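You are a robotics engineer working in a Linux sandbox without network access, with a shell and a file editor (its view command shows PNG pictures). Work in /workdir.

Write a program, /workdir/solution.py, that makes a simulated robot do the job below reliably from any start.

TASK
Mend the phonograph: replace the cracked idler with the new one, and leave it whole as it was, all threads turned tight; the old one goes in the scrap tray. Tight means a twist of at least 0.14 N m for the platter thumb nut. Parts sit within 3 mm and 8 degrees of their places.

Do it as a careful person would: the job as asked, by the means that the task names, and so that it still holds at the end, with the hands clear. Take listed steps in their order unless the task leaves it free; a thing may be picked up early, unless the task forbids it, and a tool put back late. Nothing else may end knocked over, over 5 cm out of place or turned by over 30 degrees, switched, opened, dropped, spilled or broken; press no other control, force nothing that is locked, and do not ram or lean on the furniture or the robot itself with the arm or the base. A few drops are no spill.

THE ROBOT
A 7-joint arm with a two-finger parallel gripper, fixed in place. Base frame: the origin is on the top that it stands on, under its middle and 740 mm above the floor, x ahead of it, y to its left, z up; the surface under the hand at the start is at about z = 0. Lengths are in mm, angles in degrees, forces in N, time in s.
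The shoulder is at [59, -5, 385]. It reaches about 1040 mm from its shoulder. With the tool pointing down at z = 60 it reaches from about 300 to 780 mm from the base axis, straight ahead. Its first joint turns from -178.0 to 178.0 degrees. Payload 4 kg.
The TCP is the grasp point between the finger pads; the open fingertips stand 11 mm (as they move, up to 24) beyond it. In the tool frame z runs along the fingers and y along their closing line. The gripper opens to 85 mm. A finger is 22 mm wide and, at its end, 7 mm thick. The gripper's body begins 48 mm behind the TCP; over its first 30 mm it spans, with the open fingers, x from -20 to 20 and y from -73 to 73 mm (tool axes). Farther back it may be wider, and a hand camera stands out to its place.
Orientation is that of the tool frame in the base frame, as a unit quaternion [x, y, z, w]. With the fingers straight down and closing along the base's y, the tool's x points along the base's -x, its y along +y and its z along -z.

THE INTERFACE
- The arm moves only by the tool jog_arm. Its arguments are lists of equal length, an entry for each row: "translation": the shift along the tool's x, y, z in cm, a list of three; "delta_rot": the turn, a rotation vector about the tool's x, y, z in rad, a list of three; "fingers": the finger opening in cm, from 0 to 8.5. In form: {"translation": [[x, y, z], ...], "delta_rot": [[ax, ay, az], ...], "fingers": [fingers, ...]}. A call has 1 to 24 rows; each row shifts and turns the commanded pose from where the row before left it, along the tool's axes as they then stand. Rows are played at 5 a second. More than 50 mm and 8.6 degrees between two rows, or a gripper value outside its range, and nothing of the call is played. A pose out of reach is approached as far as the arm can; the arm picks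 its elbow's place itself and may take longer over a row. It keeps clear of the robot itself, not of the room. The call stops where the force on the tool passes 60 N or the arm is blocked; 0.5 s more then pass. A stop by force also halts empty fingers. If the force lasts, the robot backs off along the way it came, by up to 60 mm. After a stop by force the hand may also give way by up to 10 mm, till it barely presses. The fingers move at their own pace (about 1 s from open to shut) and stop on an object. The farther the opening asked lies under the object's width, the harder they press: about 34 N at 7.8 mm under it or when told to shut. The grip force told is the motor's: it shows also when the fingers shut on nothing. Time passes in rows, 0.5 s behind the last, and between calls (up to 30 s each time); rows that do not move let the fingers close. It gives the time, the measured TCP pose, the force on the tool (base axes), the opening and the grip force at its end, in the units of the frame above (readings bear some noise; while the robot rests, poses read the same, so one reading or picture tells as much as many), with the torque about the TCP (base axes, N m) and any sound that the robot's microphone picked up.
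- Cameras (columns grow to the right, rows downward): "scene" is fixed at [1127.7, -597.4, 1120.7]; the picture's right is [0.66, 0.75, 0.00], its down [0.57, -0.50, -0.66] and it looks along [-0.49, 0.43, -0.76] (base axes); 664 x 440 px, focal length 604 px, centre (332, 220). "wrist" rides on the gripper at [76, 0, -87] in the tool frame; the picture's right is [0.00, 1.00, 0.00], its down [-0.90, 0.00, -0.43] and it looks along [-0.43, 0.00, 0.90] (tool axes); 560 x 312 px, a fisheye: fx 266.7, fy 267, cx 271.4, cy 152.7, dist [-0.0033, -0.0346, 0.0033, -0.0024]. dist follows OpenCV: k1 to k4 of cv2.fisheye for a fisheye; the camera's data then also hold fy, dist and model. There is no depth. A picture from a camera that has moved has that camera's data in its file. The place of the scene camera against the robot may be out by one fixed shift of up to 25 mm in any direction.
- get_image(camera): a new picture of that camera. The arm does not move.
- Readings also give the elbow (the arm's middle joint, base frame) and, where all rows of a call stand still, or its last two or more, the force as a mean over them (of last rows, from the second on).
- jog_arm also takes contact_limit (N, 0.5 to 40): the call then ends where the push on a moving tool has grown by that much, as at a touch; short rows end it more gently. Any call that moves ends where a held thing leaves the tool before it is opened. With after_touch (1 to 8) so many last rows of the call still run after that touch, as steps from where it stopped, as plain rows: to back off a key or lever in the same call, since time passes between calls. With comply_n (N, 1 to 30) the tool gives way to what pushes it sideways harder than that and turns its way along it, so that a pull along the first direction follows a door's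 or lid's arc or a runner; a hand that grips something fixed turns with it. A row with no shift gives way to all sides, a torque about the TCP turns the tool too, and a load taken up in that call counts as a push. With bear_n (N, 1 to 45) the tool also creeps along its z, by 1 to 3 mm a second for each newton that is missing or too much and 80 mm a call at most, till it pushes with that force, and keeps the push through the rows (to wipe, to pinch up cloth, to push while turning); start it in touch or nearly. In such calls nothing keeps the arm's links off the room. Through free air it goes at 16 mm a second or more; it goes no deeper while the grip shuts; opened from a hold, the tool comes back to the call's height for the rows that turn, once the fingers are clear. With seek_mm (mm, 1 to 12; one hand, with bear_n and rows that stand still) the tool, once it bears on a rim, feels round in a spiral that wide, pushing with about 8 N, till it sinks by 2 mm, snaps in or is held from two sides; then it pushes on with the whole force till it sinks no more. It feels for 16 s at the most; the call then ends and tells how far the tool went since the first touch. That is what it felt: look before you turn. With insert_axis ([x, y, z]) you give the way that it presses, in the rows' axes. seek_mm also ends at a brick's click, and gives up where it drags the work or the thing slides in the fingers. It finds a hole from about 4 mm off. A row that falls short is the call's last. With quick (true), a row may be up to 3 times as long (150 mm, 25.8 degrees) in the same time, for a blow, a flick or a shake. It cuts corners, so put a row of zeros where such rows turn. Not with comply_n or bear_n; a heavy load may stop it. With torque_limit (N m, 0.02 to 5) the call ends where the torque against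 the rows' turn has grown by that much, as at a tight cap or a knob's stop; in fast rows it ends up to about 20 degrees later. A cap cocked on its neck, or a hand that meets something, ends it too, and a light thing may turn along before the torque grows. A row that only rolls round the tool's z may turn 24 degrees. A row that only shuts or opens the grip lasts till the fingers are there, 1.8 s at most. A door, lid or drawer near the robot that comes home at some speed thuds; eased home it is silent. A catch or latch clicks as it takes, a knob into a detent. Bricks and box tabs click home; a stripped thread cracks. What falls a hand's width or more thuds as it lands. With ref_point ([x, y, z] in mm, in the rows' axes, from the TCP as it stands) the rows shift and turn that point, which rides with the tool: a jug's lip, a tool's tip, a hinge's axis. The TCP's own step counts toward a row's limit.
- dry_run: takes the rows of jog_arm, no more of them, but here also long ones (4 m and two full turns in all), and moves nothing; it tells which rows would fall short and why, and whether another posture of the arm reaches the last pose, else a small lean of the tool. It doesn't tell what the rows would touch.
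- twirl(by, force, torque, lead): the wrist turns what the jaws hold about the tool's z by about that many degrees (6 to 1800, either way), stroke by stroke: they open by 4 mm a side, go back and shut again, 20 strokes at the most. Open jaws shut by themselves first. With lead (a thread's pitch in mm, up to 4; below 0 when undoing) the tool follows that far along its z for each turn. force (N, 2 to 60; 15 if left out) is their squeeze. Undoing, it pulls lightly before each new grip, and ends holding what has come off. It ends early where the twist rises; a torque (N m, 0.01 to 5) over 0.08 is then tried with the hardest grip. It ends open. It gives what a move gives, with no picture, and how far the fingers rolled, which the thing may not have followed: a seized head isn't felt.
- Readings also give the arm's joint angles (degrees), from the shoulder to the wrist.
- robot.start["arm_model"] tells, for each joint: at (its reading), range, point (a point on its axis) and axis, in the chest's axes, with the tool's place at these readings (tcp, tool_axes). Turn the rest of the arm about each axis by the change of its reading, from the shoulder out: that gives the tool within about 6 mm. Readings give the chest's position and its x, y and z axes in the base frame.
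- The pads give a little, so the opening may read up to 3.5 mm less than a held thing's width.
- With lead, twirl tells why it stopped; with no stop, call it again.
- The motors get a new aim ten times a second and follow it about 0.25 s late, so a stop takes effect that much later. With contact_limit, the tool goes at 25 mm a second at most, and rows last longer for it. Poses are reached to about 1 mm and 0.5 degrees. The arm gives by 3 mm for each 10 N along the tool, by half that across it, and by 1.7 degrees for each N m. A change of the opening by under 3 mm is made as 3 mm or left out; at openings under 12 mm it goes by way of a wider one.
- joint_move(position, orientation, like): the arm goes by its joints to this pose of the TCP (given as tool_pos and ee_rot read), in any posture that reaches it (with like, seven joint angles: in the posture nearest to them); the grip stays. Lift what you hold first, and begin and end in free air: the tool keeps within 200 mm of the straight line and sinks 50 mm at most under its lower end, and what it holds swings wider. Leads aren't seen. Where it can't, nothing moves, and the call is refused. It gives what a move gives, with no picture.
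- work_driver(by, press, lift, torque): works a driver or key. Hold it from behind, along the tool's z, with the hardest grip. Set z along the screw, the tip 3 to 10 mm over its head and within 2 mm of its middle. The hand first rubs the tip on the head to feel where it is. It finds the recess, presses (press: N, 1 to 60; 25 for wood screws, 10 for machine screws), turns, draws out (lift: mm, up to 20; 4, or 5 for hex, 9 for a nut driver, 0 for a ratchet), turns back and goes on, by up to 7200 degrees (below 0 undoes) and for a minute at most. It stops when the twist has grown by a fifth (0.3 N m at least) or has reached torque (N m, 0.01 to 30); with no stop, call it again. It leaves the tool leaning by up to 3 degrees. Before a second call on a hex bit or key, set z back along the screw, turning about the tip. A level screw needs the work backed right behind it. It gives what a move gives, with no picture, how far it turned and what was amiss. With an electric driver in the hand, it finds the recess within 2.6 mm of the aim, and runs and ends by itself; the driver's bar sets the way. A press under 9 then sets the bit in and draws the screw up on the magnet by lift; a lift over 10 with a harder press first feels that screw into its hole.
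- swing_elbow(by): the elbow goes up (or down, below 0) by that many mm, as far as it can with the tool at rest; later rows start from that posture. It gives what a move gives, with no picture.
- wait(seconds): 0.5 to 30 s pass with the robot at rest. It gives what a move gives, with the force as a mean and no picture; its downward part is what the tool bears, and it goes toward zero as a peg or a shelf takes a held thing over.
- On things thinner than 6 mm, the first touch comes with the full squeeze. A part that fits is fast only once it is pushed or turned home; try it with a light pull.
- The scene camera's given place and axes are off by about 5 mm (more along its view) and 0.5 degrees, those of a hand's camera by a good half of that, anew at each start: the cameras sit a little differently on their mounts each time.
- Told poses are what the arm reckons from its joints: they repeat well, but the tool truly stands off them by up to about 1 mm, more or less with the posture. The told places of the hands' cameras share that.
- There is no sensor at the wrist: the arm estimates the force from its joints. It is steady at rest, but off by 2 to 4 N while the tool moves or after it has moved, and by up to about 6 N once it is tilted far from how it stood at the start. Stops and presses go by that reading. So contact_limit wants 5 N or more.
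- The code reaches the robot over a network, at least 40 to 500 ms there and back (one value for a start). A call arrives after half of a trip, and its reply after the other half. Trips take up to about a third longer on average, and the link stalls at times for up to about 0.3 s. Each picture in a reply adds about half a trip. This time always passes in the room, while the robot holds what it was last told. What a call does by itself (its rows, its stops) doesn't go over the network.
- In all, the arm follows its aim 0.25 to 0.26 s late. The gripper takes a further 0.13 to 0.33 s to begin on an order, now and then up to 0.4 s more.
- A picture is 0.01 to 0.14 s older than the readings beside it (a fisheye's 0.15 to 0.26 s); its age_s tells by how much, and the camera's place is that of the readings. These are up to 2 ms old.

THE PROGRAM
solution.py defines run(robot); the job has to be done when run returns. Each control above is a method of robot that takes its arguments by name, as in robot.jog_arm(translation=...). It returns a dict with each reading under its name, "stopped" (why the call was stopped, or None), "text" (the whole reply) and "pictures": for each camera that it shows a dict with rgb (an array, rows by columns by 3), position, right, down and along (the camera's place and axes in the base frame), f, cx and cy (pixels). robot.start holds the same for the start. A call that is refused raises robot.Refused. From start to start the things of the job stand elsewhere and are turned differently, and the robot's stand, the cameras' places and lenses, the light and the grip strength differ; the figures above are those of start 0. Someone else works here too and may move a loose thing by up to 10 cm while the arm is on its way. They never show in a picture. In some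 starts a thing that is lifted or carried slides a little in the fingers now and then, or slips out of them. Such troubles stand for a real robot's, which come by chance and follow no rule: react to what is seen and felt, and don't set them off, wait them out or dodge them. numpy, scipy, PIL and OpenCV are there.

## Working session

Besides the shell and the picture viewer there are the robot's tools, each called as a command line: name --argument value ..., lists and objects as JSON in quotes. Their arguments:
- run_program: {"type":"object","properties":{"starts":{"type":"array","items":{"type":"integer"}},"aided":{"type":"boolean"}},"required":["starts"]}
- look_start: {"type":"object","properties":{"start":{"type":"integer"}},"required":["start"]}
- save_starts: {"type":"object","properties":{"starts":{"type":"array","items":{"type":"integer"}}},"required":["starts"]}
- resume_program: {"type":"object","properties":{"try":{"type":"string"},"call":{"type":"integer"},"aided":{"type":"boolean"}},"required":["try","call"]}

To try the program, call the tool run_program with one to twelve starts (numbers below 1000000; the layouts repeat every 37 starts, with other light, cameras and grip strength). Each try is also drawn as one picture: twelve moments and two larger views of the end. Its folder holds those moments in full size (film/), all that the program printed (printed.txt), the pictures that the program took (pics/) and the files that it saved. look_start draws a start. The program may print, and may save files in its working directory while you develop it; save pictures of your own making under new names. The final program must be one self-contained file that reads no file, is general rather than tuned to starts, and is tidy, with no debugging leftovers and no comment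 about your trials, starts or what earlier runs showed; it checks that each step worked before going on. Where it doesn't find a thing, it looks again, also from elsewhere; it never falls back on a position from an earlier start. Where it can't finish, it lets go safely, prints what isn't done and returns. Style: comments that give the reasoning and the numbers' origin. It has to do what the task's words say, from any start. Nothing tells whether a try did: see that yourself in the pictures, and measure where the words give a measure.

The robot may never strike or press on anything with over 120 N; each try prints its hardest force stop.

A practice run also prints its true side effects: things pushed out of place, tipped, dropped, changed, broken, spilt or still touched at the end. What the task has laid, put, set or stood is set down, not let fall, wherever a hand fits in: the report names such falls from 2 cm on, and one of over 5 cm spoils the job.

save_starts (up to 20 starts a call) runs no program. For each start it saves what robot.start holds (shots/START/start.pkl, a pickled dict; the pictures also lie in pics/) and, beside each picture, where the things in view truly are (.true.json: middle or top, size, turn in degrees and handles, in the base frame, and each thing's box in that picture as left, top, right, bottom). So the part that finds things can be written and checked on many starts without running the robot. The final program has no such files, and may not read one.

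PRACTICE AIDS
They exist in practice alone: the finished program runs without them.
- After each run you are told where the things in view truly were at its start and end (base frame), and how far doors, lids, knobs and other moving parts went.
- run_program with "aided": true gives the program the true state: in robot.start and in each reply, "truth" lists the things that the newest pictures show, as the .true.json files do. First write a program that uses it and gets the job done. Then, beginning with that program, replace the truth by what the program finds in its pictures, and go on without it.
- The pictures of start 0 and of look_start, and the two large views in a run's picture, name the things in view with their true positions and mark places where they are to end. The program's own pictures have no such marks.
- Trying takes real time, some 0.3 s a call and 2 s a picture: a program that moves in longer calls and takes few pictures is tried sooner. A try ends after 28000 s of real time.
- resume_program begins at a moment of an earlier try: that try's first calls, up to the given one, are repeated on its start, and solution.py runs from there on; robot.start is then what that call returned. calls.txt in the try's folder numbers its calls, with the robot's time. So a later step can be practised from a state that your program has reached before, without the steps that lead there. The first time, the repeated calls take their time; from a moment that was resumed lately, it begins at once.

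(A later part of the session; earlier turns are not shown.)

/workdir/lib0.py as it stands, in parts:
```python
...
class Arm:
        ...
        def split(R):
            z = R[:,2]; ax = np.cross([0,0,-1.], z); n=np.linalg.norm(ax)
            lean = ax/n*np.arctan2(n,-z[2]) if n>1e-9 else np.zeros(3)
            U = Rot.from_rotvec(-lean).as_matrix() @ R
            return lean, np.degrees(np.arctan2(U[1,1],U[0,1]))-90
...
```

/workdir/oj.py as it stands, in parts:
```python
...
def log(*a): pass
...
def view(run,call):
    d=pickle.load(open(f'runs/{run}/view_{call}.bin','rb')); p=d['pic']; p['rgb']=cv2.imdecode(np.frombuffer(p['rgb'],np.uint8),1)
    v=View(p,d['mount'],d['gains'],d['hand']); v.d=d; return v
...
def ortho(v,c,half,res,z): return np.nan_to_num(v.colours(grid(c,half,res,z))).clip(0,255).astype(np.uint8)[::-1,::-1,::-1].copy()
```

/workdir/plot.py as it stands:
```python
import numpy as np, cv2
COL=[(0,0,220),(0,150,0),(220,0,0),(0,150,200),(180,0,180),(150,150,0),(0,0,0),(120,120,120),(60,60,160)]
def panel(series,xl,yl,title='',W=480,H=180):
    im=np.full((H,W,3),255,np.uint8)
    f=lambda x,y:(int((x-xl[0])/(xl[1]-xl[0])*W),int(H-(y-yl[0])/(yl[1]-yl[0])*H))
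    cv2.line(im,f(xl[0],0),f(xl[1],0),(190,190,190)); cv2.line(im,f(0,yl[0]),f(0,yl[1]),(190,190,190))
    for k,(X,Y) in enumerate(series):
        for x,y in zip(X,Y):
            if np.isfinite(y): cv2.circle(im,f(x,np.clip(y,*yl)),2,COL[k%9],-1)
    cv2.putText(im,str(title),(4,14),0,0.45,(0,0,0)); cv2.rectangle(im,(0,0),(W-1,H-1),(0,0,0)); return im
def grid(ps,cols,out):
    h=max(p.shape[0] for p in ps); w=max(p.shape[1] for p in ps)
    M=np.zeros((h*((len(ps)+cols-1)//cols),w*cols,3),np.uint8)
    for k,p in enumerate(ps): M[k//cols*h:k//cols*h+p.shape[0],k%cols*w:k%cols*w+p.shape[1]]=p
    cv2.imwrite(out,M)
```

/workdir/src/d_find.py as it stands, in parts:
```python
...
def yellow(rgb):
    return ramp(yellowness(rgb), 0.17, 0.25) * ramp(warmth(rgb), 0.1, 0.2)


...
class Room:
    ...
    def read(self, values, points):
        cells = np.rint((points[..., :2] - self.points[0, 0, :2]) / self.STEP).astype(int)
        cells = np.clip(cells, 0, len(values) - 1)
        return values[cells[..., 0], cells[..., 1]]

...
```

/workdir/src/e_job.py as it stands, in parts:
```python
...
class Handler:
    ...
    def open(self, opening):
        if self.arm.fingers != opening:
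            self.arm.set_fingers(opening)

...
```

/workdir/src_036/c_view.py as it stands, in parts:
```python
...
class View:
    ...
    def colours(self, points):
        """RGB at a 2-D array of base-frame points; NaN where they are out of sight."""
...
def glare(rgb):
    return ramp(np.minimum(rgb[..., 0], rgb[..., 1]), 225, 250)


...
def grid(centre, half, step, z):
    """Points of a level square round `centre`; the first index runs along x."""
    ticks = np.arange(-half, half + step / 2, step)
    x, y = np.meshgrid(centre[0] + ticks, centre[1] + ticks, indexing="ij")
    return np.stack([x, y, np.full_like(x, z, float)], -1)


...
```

```bash
cd /workdir && sed -n 521,1004p src/e_job.py
```

```text
        loss.stances.append((heading, pitch))
        hold, lean = Hold.plan(part, pitch), pitch + tilt(axis, heading)
        frame = tool_frame(heading, lean)
        tcp = foot - frame @ hold.offset
        self.open(part.width + 16)
        self.travel(tcp - HOVER * frame[:, 2], heading, lean)
        self.look()  # DEV
        self.ease_to(tcp)
        arm.set_fingers(0)
        log("salvage", part.name, foot, axis, heading - arm.outward(foot), pitch, lean, "short", (tcp - arm.pos) @ frame[:, 2], arm.width)  # DEV
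        arm.resync()
        self.hold = hold
        if self.empty():
            self.hold = None
            if np.linalg.norm(tcp - arm.pos) < 5:
                loss.vacant.append(foot)
            raise Trouble(f"the fingers missed the fallen {part.name}")
        self.lift_clear()
        arm.move(arm.aim, heading, pitch)
        self.stow()

    def stow(self):
        """Set down a part that is held anyhow; one that is to be fitted, right way up."""
        arm, part = self.arm, self.hold.part
        if part not in SWINGS:
            return self.park()
        foot, heading, gap = self.turning_place(part, self.held_foot())
        # A part that lay on its side is now held by its ends or across them.  Either way
        # it is put down with its axis along the heading.
        across = heading - 90 * np.sign(wrap(heading - arm.outward(foot)))
        self.carry(foot + 25 * UP, across if arm.width < part.width - 3 else heading)
        self.lower(-5)
        self.let_go(0)
        self.lose(part)
        for _ in range(6):
            self.untwist()
            self.travel(at(foot, 130), arm.outward(foot))
            views = self.look_round(arm.aim, (-110, 0, 110))
            score, seen, _ = self.find(views, part, foot, 60)
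            self.losses[part].place = foot = seen if score >= 1 else foot
            # Closing across the heading, the fingers measure its height if it lies.
            self.open(part.width + 16)
            tcp = Hold.plan(part, 0).tcp(foot, across)
            self.travel(tcp + 45 * UP, across)
            self.ease_to(tcp)
            arm.set_fingers(0)
            width = arm.width
            log("probe", score, foot, arm.width)  # DEV
            self.open(part.width + 12)
            self.rise(HOVER)
            lying = width < part.width - 3
            if not lying and not upside_down(views, part, foot):
                self.places[part] = foot
                if self.seated(PLATTER) and np.linalg.norm(foot - self.kept_free) < PLATTER.radius + 45:
                    self.pick(part)
                    self.park()
                return
            if width < 6 or gap < -5:
                break
            self.tip_over(part, foot, heading, lying)
        raise Trouble(f"the {part.name} does not come to stand upright")

    def tip_over(self, part, foot, heading, lying):
        """Turn a part by a quarter: the fingers' lower corners take it and swing it past
        its point of balance, and it falls the rest."""
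        arm, (take, leave) = self.arm, SWINGS[part]
        first, last, tip = tool_frame(heading, take), tool_frame(heading, leave), tip_reach(part.width)
        middle = foot + (part.radius if lying else part.height / 2) * UP
        start = foot + 1.5 * UP - first @ [-11, 0, tip]
        end = at(foot - last @ first.T @ (middle - start), 1.5 - last[2] @ [11, 0, tip])
        arm.move(start + 60 * UP, heading, take)
        arm.move(start + 5 * UP)
        self.ease_to(start)
        arm.set_fingers(0)
        log("tip over", arm.pos - start, arm.width, arm.reply["joint angles"])  # DEV
        self.hold = Hold(part, take, first.T @ (foot - start))
        self.check_hold()
        self.rise(part.radius)
        arm.move(end + part.radius * UP, heading, leave)
        self.ease_to(end)
        log("tipped", arm.pos - end, arm.width, arm.reply["joint angles"])  # DEV
        self.hold = None
        self.open(part.width + 12)
        self.rise(HOVER)


# -------------------------------------------------------------------- the job

STROKE = 280.0  # degrees of the nut for each grip; the last joint has 350
THREAD = 6.0    # the nut runs six turns of 1 mm from where its thread catches
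TIGHT = 0.14    # N m, from the task


class Job(Handler):
    """The steps of the repair."""

    def survey(self):
        """Find the phonograph, calibrate the hand camera on it, and map the table."""
        arm = self.arm
        self.room = None
        deck = self.best([self.scene], DECK)
        arm.move(at(arm.pos, max(arm.pos[2], 380)))
        arm.unfold(self.station(arm.pos if deck is None else deck))
        if deck is None:
            deck = self.best(self.look_round(arm.aim), DECK)
        if deck is None:
            raise Trouble("the phonograph is not to be seen")
        over = self.station(deck)
        views = self.look_round(over)
        deck = self.best(views, DECK, deck, 200)
        if deck is None:
            raise Trouble("the phonograph is not to be seen from above")
        mat = mat_colour(views, deck)
        self.gains, self.mat_light = self.gains * (mat.mean() - 5) / (mat - 5), lightness(mat)
        self.mount, deck, _ = calibrate(views, deck)
        close = (self.look_round(at(deck, 230), (-120, 0, 120))
                 + self.look_round(at(deck, 170), (-90, 0, 90)))
        self.mount, self.spindle, share = calibrate(views + close, deck)
        log("calibrated", self.mount[:3], np.degrees(self.mount[3:]), self.spindle, share, self.gains)  # DEV
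        if share < 0.7:
            raise Trouble("the platter's outline does not fit")
        for view in views:
            view.gains = self.gains
        for thing in (DECK, PLATTER, NUT):
            self.places[thing] = self.seat(thing)

        # The table runs on beyond what this station shows: look again from its other end.
        room = Room(views, self.places, self.scene)
        reach = room.distance(arm.shoulder)
        ends = (650, 900) if room.read(reach, self.spindle) < 500 else (200, 450)
        other = self.station(room.points[(room.fixed == 0) & (reach > ends[0]) & (reach < ends[1])].mean(0))
        arm.move(at(arm.aim, 310))
        views += self.look_round(other)
        self.stations = [over, other]
        for thing in (TRAY, NEW_IDLER):
            foot = self.best(views, thing)
            if foot is not None:
                self.places[thing] = foot
            self.room = Room(views, self.places, self.scene)
        dump_room(self)  # DEV
        self.stances[NUT] = arm.outward(self.spindle), 0
        self.plan_platter()

    def plan_platter(self):
        """The platter is hardest to find room for; held at a pitch it goes farther out."""
        for pitch in (0, 4, 8, 12, 16):
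            try:
                self.kept_free = self.parking(PLATTER, self.seat(PLATTER), [pitch])
                self.stances[PLATTER] = self.stance(PLATTER, self.seat(PLATTER), pitch)
                return
            except Trouble:
                continue
        raise Trouble("there is no room for the platter")

    # ---- parts on their pins

    def sight_seat(self, part):
        """Hover over a part's seat and measure its pin anew on the wheel that is on it."""
        wheel = DECK if part in (PLATTER, NUT) else OLD_IDLER if self.seated(OLD_IDLER) else NEW_IDLER
        near = self.seat(wheel)
        for _ in range(3):
            foot, sure = self.measure(self.hover(part, at(near, SEAT[part]), *self.stances[part]), wheel, near)
            if sure:
                setattr(self, "spindle" if wheel is DECK else "stud", foot[:2])
                return
            near = near if foot is None else foot
        raise Trouble(f"the seat of the {part.name} cannot be made out")

    def strain(self, way, done):
        """Pull (1) or push (-1) along a pin till `done` or 48 N.  The arm bends aside
        under such a load, by 0.15 mm for each newton; up to 3 mm of that are taken out
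        step by step.  Far out the arm is soft, and may need 30 mm of lead."""
        arm = self.arm
        rest, z, aside = arm.force, arm.pos[2], np.zeros(2)
        for _ in range(30):
            load = arm.force - rest
            if abs(load[2]) > 48:
                break
            shift = np.clip(aside + 0.15 * load[:2], -3, 3) - aside
            aside += shift
            arm.follow(arm.aim + at(shift, 1.5 * way))
            log("strain", arm.pos, arm.force, arm.width)  # DEV
            if done(arm.pos[2] - z):
                return True
        return False

    def feel_top(self, xy, z, heading, pitch):
        """Touch a top expected at z with the shut fingertips; returns its height."""
        arm = self.arm
        self.open(0)
        tips = tip_reach(0) * tool_frame(heading, pitch)[:, 2]
        arm.move(at(xy, z + 12) - tips, heading, pitch, rest=1)
        arm.follow(arm.aim - [0, 0, 17], step=2, contact_limit=6)
        log("top", arm.pos + tips, arm.force, arm.reply["stopped"])  # DEV
        return (arm.pos + tips)[2]

    def take_off(self, part):
        """Take a part off its pin."""
        self.sight_seat(part)
        self.places[part] = self.seat(part)
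        if part is NUT:
            self.unscrew()
        else:
            self.close_on(part, *self.stances[part])
        if part is CAP and not self.strain(1, lambda moved: moved > 3):
            raise Trouble("the cap does not come off")
        self.lift_clear()

    def put_on(self, part, rest, play, roll=0):
        """Fetch a part and slide it over its pin till its foot is `rest` over the seat."""
        arm = self.arm
        if self.seated(part):
            self.clear_away(part)
        heading, pitch = self.stances[part]
        heading += roll
        self.pick(part, pitch)
        seat = self.seat(part)
        self.carry(seat + [0, 0, ON_TOP[part] + 14], heading)
        if not self.holds(part):
            raise Trouble(f"the {part.name} has turned in the fingers")
        # The bare steel cap does not stand out against the idler; its snap tells later.
        if part is not CAP:
            self.check_slide()
        mark("fit " + part.name, self)  # DEV
        arm.move(self.hold.tcp(seat + [0, 0, ON_TOP[part] + 5], heading), rest=1)
        goal = seat[2] + rest
        for attempt in range(3):
            if attempt:
                # It rests on the pin's tip or on a shoulder: feel round for the way down.
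                arm.follow(arm.aim, rest=2, bear_n=8, seek_mm=5, insert_axis=(-arm.frame[2]).tolist())
            if self.lower(goal - 3, 8) < goal + play:
                return
        raise Trouble(f"the {part.name} does not go on")

    # ---- the thumb nut

    def stroke(self, turn, height):
        """Take the nut afresh at that height over its seat and turn it by that many
        degrees, anticlockwise if positive."""
        arm = self.arm
        self.open(NUT.width + 10)
        arm.roll_to(-turn / 2)
        heading = arm.outward(self.spindle) - turn / 2
        arm.move(Hold.plan(NUT, 0).tcp(self.seat(NUT) + [0, 0, height], heading), heading)
        arm.set_fingers(0)
        if not self.holds(NUT):
            raise Trouble("the fingers missed the thumb nut")
        arm.roll_to(turn / 2)
        log("stroke", arm.pos, arm.force, arm.twist, arm.width, arm.reply["grip_force"], arm.reply["time_s"])  # DEV

    def comes_away(self):
        """Try the nut with a light pull.  The arm's own give is under 3 mm at that."""
        arm = self.arm
        low, before = arm.aim, arm.pos[2]
        arm.follow(low + [0, 0, 12], step=1.5, contact_limit=7)
        if arm.pos[2] - before > 7:
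            return True
        arm.move(low)
        return False

    def unscrew(self):
        self.reach_down(NUT, *self.stances[NUT])
        for count in range(1, 15):
            self.stroke(STROKE, min(count * STROKE / 360, THREAD))
            if self.comes_away():
                self.hold = Hold.plan(NUT, 0)
                return
        raise Trouble("the thumb nut does not come off")

    def twist_held(self):
        """The twist that the nut stands while the fingers slip round it.  The reading
        ripples by 0.15 N m every 23 degrees of roll, so it is averaged over two ripples
        and set against the same rolls with open fingers."""
        arm, means = self.arm, []
        for opening in (NUT.width + 10, 0):
            self.open(NUT.width + 10)
            arm.roll_to(28)
            self.open(opening)
            readings = []
            for roll in np.linspace(23, -19.2, 12):
                arm.roll_to(roll)
                readings.append(arm.twist)
            means.append(np.mean(readings))
            log("twists", np.array(readings))  # DEV
        log("twist held", means[1] - means[0])  # DEV
        return means[1] - means[0]

    # ---- the steps; each may be begun again after a trouble

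    def clear_away(self, part):
        if self.seated(part):
            self.take_off(part)
            self.park()
        self.locate(part)

    def find_stud(self):
        point = at(self.spindle, 200)
        self.travel(point, self.arm.outward(point))
        foot = self.best(self.look_round(point, (-45, 45)), OLD_IDLER, at(self.spindle, SEAT[OLD_IDLER]), 85)
        if foot is None:
            raise Trouble("the cracked idler is not to be seen")
        self.stud = foot[:2]
        self.places[OLD_IDLER], self.places[CAP] = self.seat(OLD_IDLER), self.seat(CAP)
        # The fingers close across the line to the spindle, clear of it and of the motor's shaft.
        inward = bearing(self.spindle - self.stud) + 10
        stance = self.stance(OLD_IDLER, foot, headings=(inward, inward + 180))
        self.stances.update(dict.fromkeys((OLD_IDLER, NEW_IDLER, CAP), stance))
        log("stud", self.stud, stance)  # DEV

    def scrapped(self):
        """Its middle can lie 25 to 43 mm from the tray's, by the direction."""
        return (TRAY in self.places and OLD_IDLER in self.places
                and np.linalg.norm((self.places[OLD_IDLER] - self.places[TRAY])[:2]) < 45)

    def scrap_old_idler(self):
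        if TRAY not in self.places:
            self.search(TRAY)
        if self.scrapped():
            return
        if self.seated(OLD_IDLER):
            self.take_off(OLD_IDLER)
        else:
            self.pick(OLD_IDLER)
        for _ in range(3):
            tray = self.places[TRAY]
            heading, pitch = self.stance(OLD_IDLER, at(tray, 4))
            # A lean of 16 degrees leaves the idler's middle 6 mm to settle.
            if abs(pitch - self.hold.pitch) > 16:
                self.park(pitch)
                self.pick(OLD_IDLER, pitch)
            self.hold.pitch = pitch
            # From a little way back the held idler does not hide the tray.
            self.carry(at(tray[:2] - 35 * unit(heading), 50), heading)
            self.places[TRAY] = self.sight_tray()
            if np.linalg.norm(self.places[TRAY] - tray) < 20:
                break
        self.carry(at(self.places[TRAY], 32), heading)
        # The tray's floor is 4 mm over the table, its rim 22.
        if not 1.5 < self.lower(-2) < 16:
            raise Trouble("the cracked idler does not meet the tray's floor")
        self.let_go(0, spare=9)
        self.rise(50, rest=2)
        self.places[TRAY] = self.sight_tray()
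        if not self.scrapped():
            raise Trouble("the cracked idler is not in the tray")

    def sight_tray(self):
        foot = self.best([self.look()], TRAY, self.places[TRAY], 130)
        if foot is None:
            self.lose(TRAY)
            raise Trouble("the scrap tray has gone from its place")
        return foot

    def fit_new_idler(self):
        # Off centre it hangs 11 mm high, far more than it can have slid unseen.
        self.put_on(NEW_IDLER, rest=0, play=5)
        self.let_go(SEAT[NEW_IDLER])
        stud = self.stud
        self.sight_seat(NEW_IDLER)
        # Seen at a slant, an idler that sits high seems shifted by half its height.
        if np.linalg.norm(self.stud - stud) > 3:
            self.stud = stud
            raise Trouble("the new idler is not down on its stud")

    def fit_cap(self):
        arm = self.arm
        snaps = arm.snaps
        self.put_on(CAP, rest=1.5, play=3)
        self.let_go(SEAT[CAP])
        # The fingertips press it home: the pads alone hold only some 20 N along them.
        top = SEAT[CAP] + CAP.height
        self.feel_top(self.stud, top, *self.stances[CAP])
        over = arm.aim + [0, 0, 6]
        snapped = self.strain(-1, lambda moved: arm.snaps > snaps)
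        arm.move(over)
        home = self.feel_top(self.stud, top, *self.stances[CAP])
        self.rise(HOVER)
        self.look()  # DEV
        if not snapped or abs(home - top) > 3:
            self.lose(CAP)
            raise Trouble("the cap does not snap home")

    def fit_platter(self):
        # Off centre it jams 14 mm high or more.
        self.put_on(PLATTER, rest=0, play=7)
        self.let_go(SEAT[PLATTER])
        self.sight_seat(NUT)

    def start_nut(self):
        arm = self.arm
        self.put_on(NUT, rest=THREAD + 0.5, play=2.5, roll=STROKE / 2 - 5)
        self.rise(-1)
        arm.roll_to(-STROKE / 2)
        if self.comes_away():
            raise Trouble("the thumb nut's thread does not catch")
        self.places[NUT], self.hold = self.seat(NUT), None
        self.open(NUT.width + 10)

    def tighten_nut(self):
        """Run the nut down till the fingers slip on it, at about 0.25 N m."""
        arm = self.arm
        height = THREAD - STROKE / 360
        for _ in range(12):
            height -= STROKE / 360
            self.stroke(-STROKE, max(height, 0))
            if height < 0 and self.twist_held() > TIGHT:
                break
        else:
            raise Trouble("the thumb nut does not get tight")
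        self.open(NUT.width + 10)
        self.rise(25)
        top = SEAT[NUT] + NUT.height
        felt = self.feel_top(self.spindle, top, split_frame(arm.frame)[0], 0)
        self.rise(HOVER)
        if felt > top + 2:
            raise Trouble("the thumb nut is tight before it is down")

    # ---- troubles

    def free_hand(self):
        """After a trouble: set down what is still held, or note where it was lost."""
        arm, hold = self.arm, self.hold
        arm.resync()
        if hold and not self.empty():
            self.lift_clear()
            return self.stow()
        if hold:
            self.places[hold.part], self.hold = self.held_foot(), None
            self.lose(hold.part)
        self.open(min(arm.width + 16, OPEN))
        arm.follow(arm.aim + np.clip(200 - arm.aim[2], 0, HOVER) * UP)

    def perform(self, step):
        """Try a step till it works.  A refused call or a fit that breaks down on an odd
        picture is met like any other trouble, so that no part is left in the hand."""
        for attempt in range(8):
            try:
                if attempt:
                    self.free_hand()
                step()
                return True
            except Exception as trouble:
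                print("Trouble:", trouble)
                log("TROUBLE", trouble if isinstance(trouble, Trouble) else traceback.format_exc()); mark("trouble", self); self.look()  # DEV
        return False

    def withdraw(self):
        """Leave the hand empty, open and well over everything.  A part that cannot be
        parked is let down where it is."""
        for attempt in range(3):
            try:
                if self.hold and not self.empty():
                    if attempt:
                        self.let_go(self.lower(-5))
                    else:
                        self.free_hand()
                self.open(min(self.arm.width + 16, OPEN))
                self.rise(np.clip(250 - self.arm.aim[2], 0, 120))
                return self.open(OPEN)
            except Exception as trouble:
                print("Trouble:", trouble)


def run(robot):
    job = Job(robot)
    steps = [("look over the table", job.survey),
             ("take off the thumb nut", lambda: job.clear_away(NUT)),
             ("take off the platter", lambda: job.clear_away(PLATTER)),
             ("find the cracked idler", job.find_stud),
             ("take off the cap", lambda: job.clear_away(CAP)),
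             ("scrap the cracked idler", job.scrap_old_idler),
             ("fit the new idler", job.fit_new_idler),
             ("fit the cap", job.fit_cap),
             ("fit the platter", job.fit_platter),
             ("start the thumb nut", job.start_nut),
             ("tighten the thumb nut", job.tighten_nut)]
    while steps:
        mark(steps[0][0], job)  # DEV
        if not job.perform(steps[0][1]):
            break
        steps.pop(0)
    job.withdraw()
    job.look()  # DEV
    print("Not done: " + ", ".join(name for name, _ in steps) if steps else "The phonograph is mended.")
```

```bash
cd /workdir && for s in 69 52 53 54 55 56 57 59 60 61; do echo -n "$s: "; grep -h "twist held" runs/041_start$s/log.txt | tr '\n' ' ' | cut -c1-150; grep -h " top " runs/041_start$s/log.txt | awk '{printf "%s ", $0}' | sed 's/None//g' | cut -c1-260; done; cat lg.sh
```

```text
69: 308 twist held 0.31 
200 top [298.7, 237.9, 87.4] [0.9, 1.6, 0.8] stopped in row 8: the force on the tool changed by as much as was asked; the commanded pose now lies on the row's line, as far along as the tool got 210 top [297.6, 237.7, 85.9] [0.1, -0.2, -0.2] stopped in row 9: t
52: 314 twist held 0.23 
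197 top [338.5, 36.7, 87.3] [-0.8, -1.0, 2.1] stopped in row 8: the force on the tool changed by as much as was asked; the commanded pose now lies on the row's line, as far along as the tool got 205 top [338.2, 36.5, 86.3] [0.4, -0.7, 2.4] stopped in row 9: th
53: 374 twist held 0.25 
268 top [360.4, -148.4, 87.3] [-0.2, -0.6, 1.4] stopped in row 9: the force on the tool changed by as much as was asked; the commanded pose now lies on the row's line, as far along as the tool got 275 top [359.7, -147.9, 86.2] [-0.6, -1.3, 1.9] stopped in row 
54: 296 twist held 0.29 
187 top [384.2, -146.3, 87.0] [0.6, -1.3, 1.5] stopped in row 8: the force on the tool changed by as much as was asked; the commanded pose now lies on the row's line, as far along as the tool got 198 top [384.4, -146.5, 86.0] [0.8, -0.9, 0.2] stopped in row 9:
55: 293 twist held 0.26 
187 top [220.4, -229.8, 87.3] [-0.1, 0.2, 1.6] stopped in row 9: the force on the tool changed by as much as was asked; the commanded pose now lies on the row's line, as far along as the tool got 195 top [220.1, -229.1, 86.1] [-0.4, -2.5, 2.9] stopped in row 8
56: 349 twist held 0.27 
194 top [320.3, 114.8, 87.3] [-2.4, -1.0, 1.8] stopped in row 8: the force on the tool changed by as much as was asked; the commanded pose now lies on the row's line, as far along as the tool got 204 top [319.6, 114.5, 86.0] [-0.6, -2.0, 1.6] stopped in row 9:
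57: 302 twist held 0.27 
197 top [400.0, 31.9, 87.2] [0.8, -2.0, 3.8] stopped in row 8: the force on the tool changed by as much as was asked; the commanded pose now lies on the row's line, as far along as the tool got 204 top [399.2, 32.0, 86.0] [0.3, 1.1, 3.8] stopped in row 8: the 
59: 302 twist held 0.25 
189 top [453.8, -72.7, 86.8] [-1.4, 1.5, 3.2] stopped in row 9: the force on the tool changed by as much as was asked; the commanded pose now lies on the row's line, as far along as the tool got 201 top [453.5, -72.3, 85.8] [-0.7, -0.8, 1.7] stopped in row 9: 
60: 306 twist held 0.25 
202 top [380.2, 207.9, 87.2] [1.3, 0.1, 1.6] stopped in row 8: the force on the tool changed by as much as was asked; the commanded pose now lies on the row's line, as far along as the tool got 209 top [379.4, 207.4, 85.9] [2.0, -1.8, 1.0] stopped in row 8: th
61: 294 twist held 0.25 
187 top [426.6, -78.6, 87.1] [-1.2, -0.1, 1.2] stopped in row 9: the force on the tool changed by as much as was asked; the commanded pose now lies on the row's line, as far along as the tool got 197 top [425.9, -79.5, 85.8] [-1.4, -0.9, 0.0] stopped in row 9:
#!/bin/bash
# lg.sh run [from] [to]
grep -v truth runs/$1/log.txt | sed 's/stopped in row \([0-9]*\): \(.\{0,40\}\).*/STOP\1 \2/' | awk -v a=${2:-0} -v b=${3:-9999} '($1+0)>=a && ($1+0)<=b' | cut -c1-${W:-170}
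```

View /workdir/runs/041_start53/film.png

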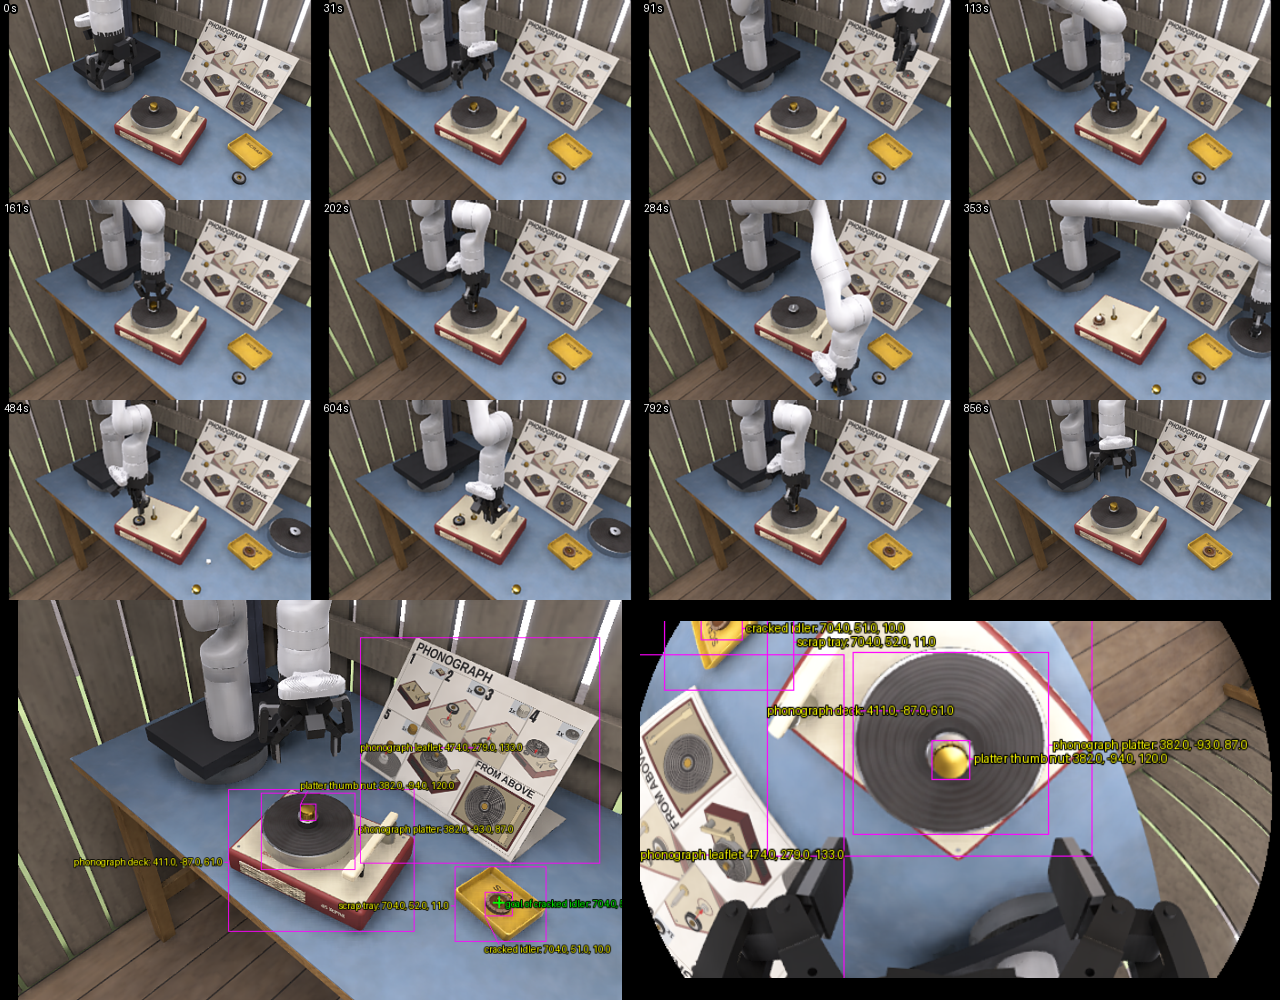

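```bash
cd /workdir && for s in 53 56 60; do echo "== $s"; n=$(grep -m1 TROUBLE runs/041_start$s/log.txt | cut -d' ' -f1); W=150 ./lg.sh 041_start$s $((n-12)) $((n+60)) | grep -v strain | head -42; done
```

```text
== 53
  0 == look over the table t= 0.0
  0 best deck 1.07 [404.1, -112.0, 0.0]
 12 best deck 1.17 [384.1, -92.0, 0.0]
 24 calibrated [-0.33, 1.8, 1.01] [0.04, -0.02, -0.02] [382.31, -93.88] 0.99 [0.95, 1.02, 1.03]
 35 best scrap tray 1.08 [703.1, 51.0, 0.0]
 35 best new idler 0.99 [732.77, -62.5, 0.0]
 35 == take off the thumb nut t= 70.3
 38 measure deck [381.93, -93.61, 0.0] 0.98 last [382.31, -93.88, 0.0] tcp [381.9, -93.0, 192.0] [-37.6, 27.1, -28.2, 123.8, 22.7, 34.0, -23.3]
 44 stroke [382.3, -93.9, 137.7] [1.1, -1.1, -0.2] 0.09 27.6 39.8 111.1
 51 stroke [382.2, -93.5, 139.8] [1.6, -1.8, 1.7] 0.12 28.1 39.9 127.2
 58 stroke [382.1, -93.0, 140.0] [-0.2, -1.6, 3.7] 0.1 27.6 39.2 143.2
== 56
219 lower platter [354.99, 162.08, 63.41] [-3.2, -0.6, 7.0] 38.1 None
224 measure deck [354.15, 162.08, 0.0] 0.95 last [354.23, 161.71, 0.0] tcp [354.4, 161.7, 191.7] [22.8, 24.4, -7.2, 124.3, 5.3, 31.6, -4.8]
224 == start the thumb nut t= 446.8
226 measure thumb nut [598.74, 252.89, 0.0] 0.88 last [598.98, 252.72, 0.0] tcp [598.6, 252.0, 80.1] [22.9, 59.3, -4.3, 72.9, 5.1, 47.8, -3.2]
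228 grip thumb nut [599.4, 252.6, 25.6] 27.5 [-3.5, -0.2, 1.3] 33.9
231 HEARD jog_arm heard: thud STOP14 the held 
231 STOPPED jog_arm STOP14 the held thing left the tool; the comman
231 TROUBLE a move fell short: STOP14 the held thing left the tool; the comman
231 == trouble t= 460.2
247 marks thumb nut 3.19 [539.75, 295.0, 0.0] 0.13 [490.75, 258.25, 58.0] 0.15 [440.0, 123.5, 95.0] 0.0 [132.0, -48.0, 111.0]
247 found thumb nut 3.19 [539.75, 295.0, 0.0] [0.0, 0.0, 1.0]
252 salvage thumb nut [539.75, 295.0, 0.0] [0.0, 0.0, 1.0] 0.0 0 0.0 short 0.3 27.5
254 turning place [645.0, 250.0, 0.0] -90.0 30.0
256 lower thumb nut [645.31, 249.76, 0.2] [-3.1, -1.6, 0.7] 27.5 STOP12 the force on the tool changed by as much
265 marks thumb nut 5.21 [646.25, 251.25, 0.0]
268 probe 5.21 [646.25, 251.25, 0.0] 27.5
270 hole 0.06
273 measure thumb nut [644.46, 251.21, 0.0] 0.91 last [646.25, 251.25, 0.0] tcp [646.5, 251.3, 81.3] [21.7, 64.4, -3.5, 59.8, 3.9, 56.1, -2.4]
275 grip thumb nut [645.2, 251.7, 26.5] 27.5 [-3.5, -0.1, 0.3] 33.8
280 in hand 0.31 1 12
280 == fit thumb nut t= 557.8
282 lower thumb nut [355.04, 160.88, 118.9] [-1.0, -1.3, 1.2] 27.5 STOP5 the force on the tool changed by as much
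287 == tighten the thumb nut t= 569.6
291 stroke [353.8, 159.8, 140.7] [-4.0, -9.4, 1.7] 0.09 28.0 34.7 580.1
== 60
 98 lower thumb nut [474.84, 460.54, 0.8] [0.9, -0.5, 1.3] 27.6 STOP13 the force on the tool changed by as much
102 measure thumb nut [475.07, 461.52, 0.0] 0.86 last [474.84, 460.54, 0.0] tcp [474.4, 460.8, 80.9] [40.9, 63.1, -15.2, 65.5, 16.6, 53.3, -10.1]
102 == take off the platter t= 223.5
105 measure deck [350.12, 258.17, 0.0] 1.0 last [350.53, 258.12, 0.0] tcp [351.6, 257.9, 176.3] [22.3, 33.9, -27.0, 114.9, 25.4, 36.8, 20.8]
107 grip platter [350.5, 258.1, 120.9] 38.0 [1.5, -2.5, 1.9] 39.9
110 STOPPED jog_arm STOP22 the held thing left the tool; the comman
110 TROUBLE a move fell short: STOP22 the held thing left the tool; the comman
110 == trouble t= 242.6
126 fallen platter [153.48, 303.74, 32.21] [0.01, -0.01, 1.0] 0.76 24
126 best platter 0.76 [152.0, 305.0, 0.0]
126 found platter 2 [152.0, 305.0, 0.0] [0.0, 0.0, 1.0]
130 measure platter [153.51, 304.15, 0.0] 1.0 last [152.0, 305.0, 0.0] tcp [152.0, 305.3, 112.1] [77.3, 35.5, 5.9, 131.0, -14.6, 14.1, -45.1]
130 == find the cracked idler t= 276.1
135 best cracked idler 0.87 [377.62, 206.84, 63.0]
135 stud [377.62, 206.84] (np.float64(308.1785901099601), 0)
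135 == take off the cap t= 284.9
138 measure cracked idler [378.95, 207.53, 63.0] 0.88 last [377.62, 206.84, 63.0] tcp [377.2, 206.7, 156.6] [50.7, 33.6, 24.5, 119.2, -25.3, 32.0, -60
140 grip cap [378.4, 207.7, 101.7] 16.0 [2.0, -1.7, 0.4] 39.3
144 HEARD jog_arm heard: pop
148 lower cap [554.89, 405.37, -0.8] [0.1, -1.4, -0.3] 16.0 STOP13 the force on the tool changed by as much
152 measure cap [554.96, 406.06, 0.0] 0.84 last [554.89, 405.37, 0.0] tcp [554.7, 405.5, 82.3] [39.8, 64.3, 1.5, 59.6, -1.8, 56.3, 1.0]
152 == scrap the cracked idler t= 312.9
155 measure cracked idler [379.06, 207.54, 63.0] 0.91 last [378.95, 207.53, 63.0] tcp [378.1, 207.8, 142.1] [48.3, 35.4, 20.9, 119.3, -24.0, 29.4, -61
157 grip cracked idler [378.0, 208.3, 87.4] 43.5 [2.1, -0.9, 2.0] 38.5
162 best scrap tray 0.75 [608.0, 556.1, 0.0]
164 lower cracked idler [607.43, 555.73, 6.29] [1.0, -0.8, 0.9] 43.5 STOP14 the force on the tool changed by as much
168 best scrap tray 0.79 [601.0, 537.1, 0.0]
168 == fit the new idler t= 345.0
```

View /workdir/runs/041_start60/film.png

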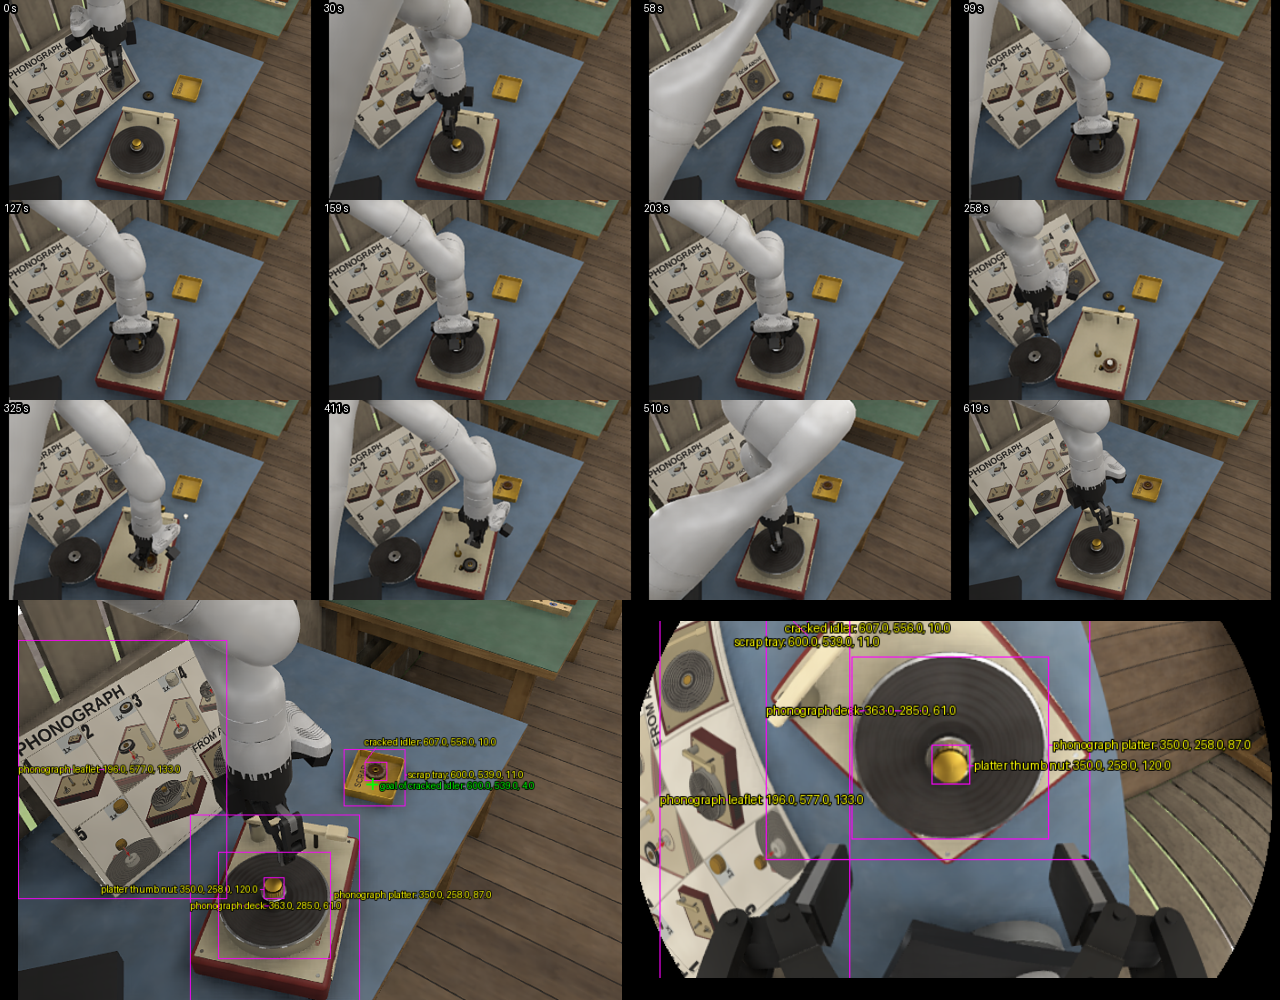

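```bash
cd /workdir && grep -n TROUBLE runs/041_start53/log.txt | cut -c1-100; W=150 ./lg.sh 041_start53 80 270 | grep -v "strain\|stroke" | head -70; cat oj.py; ls runs/041_start60 | head -30
```

```text
18: 95 TROUBLE a move fell short: stopped in row 1: the held thing left the tool; the commanded pose
64:213 TROUBLE the fingers missed the cap
 95 STOPPED jog_arm STOP1 the held thing left the tool; the comman
 95 TROUBLE a move fell short: STOP1 the held thing left the tool; the comman
 95 == trouble t= 227.6
111 marks thumb nut 0.27 [736.0, 93.5, 0.0] 0.32 [489.25, -6.25, 58.0] 0.43 [309.0, -48.25, 95.0] 3.02 [382.5, -95.5, 111.0]
111 found thumb nut 3.02 [382.5, -95.5, 111.0] [0.0, 0.0, 1.0]
116 salvage thumb nut [382.5, -95.5, 111.0] [0.0, 0.0, 1.0] -75.0 0 0.0 short 0.1 27.6
118 turning place [660.0, -190.0, 0.0] -90.0 30.0
121 lower thumb nut [660.86, -189.93, -1.9] [-0.6, -0.4, 1.5] 27.6 STOP13 the force on the tool changed by as much
130 marks thumb nut 4.6 [661.25, -190.5, 0.0]
133 probe 4.6 [661.25, -190.5, 0.0] 27.1
135 hole -0.05
138 measure thumb nut [659.56, -190.11, 0.0] 0.99 last [661.25, -190.5, 0.0] tcp [661.1, -190.3, 80.6] [-27.0, 65.3, -21.7, 62.5, 24.0, 56.0, -13.7]
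138 == take off the platter t= 321.0
141 measure deck [382.11, -93.73, 0.0] 1.0 last [381.93, -93.61, 0.0] tcp [373.3, -93.1, 176.0] [-39.4, 25.7, -26.2, 133.6, 31.3, 17.6, -14.3]
143 grip platter [380.4, -93.6, 120.8] 37.6 [-0.7, -0.1, 1.7] 39.3
148 lower platter [785.6, 215.99, 0.4] [-0.4, -0.2, -0.2] 37.6 STOP13 the force on the tool changed by as much
152 measure platter [786.01, 215.56, 0.0] 1.0 last [785.6, 215.99, 0.0] tcp [777.8, 213.0, 113.1] [10.0, 75.7, -28.8, 31.8, 29.9, 68.2, -9.1]
152 == find the cracked idler t= 358.2
157 best cracked idler 0.88 [358.28, -146.9, 63.0]
157 stud [358.28, -146.9] (np.float64(255.85445803957873), 0)
157 == take off the cap t= 371.2
160 measure cracked idler [360.28, -147.13, 63.0] 0.97 last [358.28, -146.9, 63.0] tcp [358.2, -147.8, 156.3] [-28.0, 29.1, -2.0, 126.9, 2.7, 23.9, -8
162 grip cap [360.2, -146.1, 101.5] 16.1 [-3.0, 0.1, 2.0] 39.9
166 HEARD jog_arm heard: pop
170 lower cap [626.35, -79.61, -0.2] [-0.9, -0.4, 0.6] 16.1 STOP13 the force on the tool changed by as much
174 measure cap [625.1, -79.25, 0.0] 0.94 last [626.35, -79.61, 0.0] tcp [625.7, -79.4, 81.4] [-20.9, 59.6, -24.4, 78.7, 29.0, 47.6, -20.4]
174 == scrap the cracked idler t= 404.3
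177 measure cracked idler [360.14, -147.55, 63.0] 0.91 last [360.28, -147.13, 63.0] tcp [359.8, -147.2, 142.1] [-28.1, 31.5, -2.4, 126.9, 3.6, 21.8, -
179 grip cracked idler [360.3, -146.9, 87.5] 43.6 [-0.5, -0.4, 2.1] 39.1
184 best scrap tray 0.73 [704.1, 52.0, 0.0]
186 lower cracked idler [704.46, 51.53, 9.9] [-0.4, -1.1, 1.1] 43.6 STOP12 the force on the tool changed by as much
190 best scrap tray 0.75 [701.1, 53.0, 0.0]
190 == fit the new idler t= 439.9
193 measure new idler [733.64, -62.76, 0.0] 1.0 last [732.77, -62.5, 0.0] tcp [732.5, -63.2, 79.7] [-11.4, 71.2, -17.9, 46.3, 18.8, 64.7, -53.3]
195 grip new idler [734.0, -63.0, 24.5] 43.6 [-0.8, -1.1, 0.6] 38.2
200 in hand 0.35 2 10
200 == fit new idler t= 463.6
202 lower new idler [360.12, -147.5, 74.1] [0.5, -0.4, -0.9] 43.6 STOP8 the force on the tool changed by as much
203 STOPPED jog_arm STOP3 it sank and bears again, or is held from
204 lower new idler [359.8, -147.63, 63.0] [1.3, 0.5, 0.4] 43.6 STOP2 the force on the tool changed by as much
208 measure new idler [359.71, -147.86, 63.0] 1.0 last [360.14, -147.55, 63.0] tcp [360.7, -147.4, 141.7] [-30.7, 31.8, -6.0, 126.7, 8.7, 22.0, -86.9]
208 == fit the cap t= 481.9
211 measure cap [625.26, -79.2, 0.0] 0.87 last [625.1, -79.25, 0.0] tcp [625.1, -78.6, 81.0] [-23.0, 60.8, -28.9, 78.5, 33.9, 49.3, -23.7]
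213 grip cap [625.1, -78.6, 26.4] 0.0 [-0.6, -2.0, 0.8] 29.0
213 TROUBLE the fingers missed the cap
213 == trouble t= 494.3
229 marks cap 3.89 [630.5, -146.5, 0.0] 0.14 [803.0, 170.0, 32.0] 0.53 [552.5, -143.5, 58.0] 0.04 [362.0, -172.0, 75.0]
229 found cap 3.89 [630.5, -146.5, 0.0] [0.0, 0.0, 1.0]
234 salvage cap [630.5, -146.5, 0.0] [0.0, 0.0, 1.0] 0.0 0 0.0 short 0.3 16.1
236 turning place [695.0, -130.0, 0.0] -90.0 30.0
238 lower cap [695.81, -130.02, 0.2] [-0.9, -0.2, 1.4] 16.1 STOP13 the force on the tool changed by as much
247 marks cap 7.31 [695.0, -131.5, 0.0]
250 probe 7.31 [695.0, -131.5, 0.0] 15.6
252 hole 0.0
255 measure cap [695.26, -131.55, 0.0] 0.86 last [695.0, -131.5, 0.0] tcp [694.8, -131.7, 81.4] [-23.3, 69.3, -29.9, 56.0, 31.8, 61.7, -16.3]
257 grip cap [694.9, -131.7, 26.0] 15.6 [-0.4, -0.8, 0.7] 39.7
261 == fit cap t= 607.4
263 lower cap [359.92, -147.41, 74.5] [-1.0, -0.4, 5.3] 15.6 None
268 top [360.4, -148.4, 87.3] [-0.2, -0.6, 1.4] STOP9 the force on the tool changed by as much
# offline job rebuilt from a saved state
import sys,glob,json,warnings,os,re,pickle,zlib,base64; warnings.simplefilter('ignore')
exec(''.join(open(f'src/{n}.py').read() for n in ('a_head','b_arm','c_view','d_find','e_job','z_dev')))
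from plot import grid as mont
def log(*a): pass
SCENE[0]=np.array([1100,-500,900.])
THINGS={t.name:t for t in list(globals().values()) if isinstance(t,Thing)}
def view(run,call):
    d=pickle.load(open(f'runs/{run}/view_{call}.bin','rb')); p=d['pic']; p['rgb']=cv2.imdecode(np.frombuffer(p['rgb'],np.uint8),1)
    v=View(p,d['mount'],d['gains'],d['hand']); v.d=d; return v
def calls(run,kind='view'): return sorted(int(f.split('_')[-1][:-4]) for f in glob.glob(f'runs/{run}/{kind}_*.bin'))
class R: start=None
def job_at(run,call):
    k=[c for c in calls(run,'state') if c<=call][-1]
    job=restore(R,base64.b64encode(open(f'runs/{run}/state_{k}.bin','rb').read()),k)
    v=view(run,[c for c in calls(run) if c<=call][-1]); job.places.clear(); job.places.update({THINGS[n]:p for n,p in v.d['places'].items()}); job.hold=None
    return job
def cases(pat='02[57]_*'):
    out=[]; seen=set()
    for r in sorted(glob.glob('runs/'+pat)):
        for m in re.finditer(r'(\d+) LANDED ([a-z ]+) \((?:array\()?\[(.*?)\]\)?, (\d+)\) near \[(.*?)\]',open(r+'/log.txt').read()):
            c=np.array(eval(m[3]),float); key=(r,tuple(c))
            if key not in seen and c[2]>0: out.append((r[5:],int(m[1]),THINGS[m[2]],c,int(m[4]),at(eval(m[5]),0)))
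            seen.add(key)
    return out
def far(r,k): return [view(r,j) for j in calls(r) if k-9<=j<=k]
def close(r,k): return [view(r,j) for j in calls(r) if k<j<=k+7][:3]
def ortho(v,c,half,res,z): return np.nan_to_num(v.colours(grid(c,half,res,z))).clip(0,255).astype(np.uint8)[::-1,::-1,::-1].copy()
calls.txt
film
film.png
log.txt
pics
printed.txt
room.png
solution.py
state_0.bin
state_102.bin
state_110.bin
state_130.bin
state_135.bin
state_152.bin
state_168.bin
state_178.bin
state_186.bin
state_195.bin
state_211.bin
state_220.bin
state_228.bin
state_237.bin
state_244.bin
state_35.bin
trace.txt
view_10.bin
view_102.bin
view_105.bin
view_108.bin
view_111.bin
```

```bash
cd /workdir && cat > tr1.py <<'EOF'
exec(open('oj.py').read())
ims=[]
for run,c in (('041_start60',162),('041_start60',168),('041_start69',None),('041_start53',184)):
    if c is None:
        c=[int(l.split()[0]) for l in open(f'runs/{run}/log.txt') if 'best scrap tray' in l][1]
    v=view(run,c); tr=v.d['places']['scrap tray']
    ims.append(v.rgb.astype(np.uint8)[...,::-1]); o=ortho(v,tr,155,1,14); 
    rgb=v.colours(grid(tr,155,1,14)); y=np.nan_to_num(np.maximum(yellow(rgb),glare(rgb)),nan=.5)[::-1,::-1]
    ims[-1]=np.hstack([ims[-1][:311],o,np.dstack([(y*255).astype(np.uint8)]*3)])
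cv2.imwrite('tr1.png',np.vstack(ims))
EOF
python tr1.py
```

```text
(no output)
```

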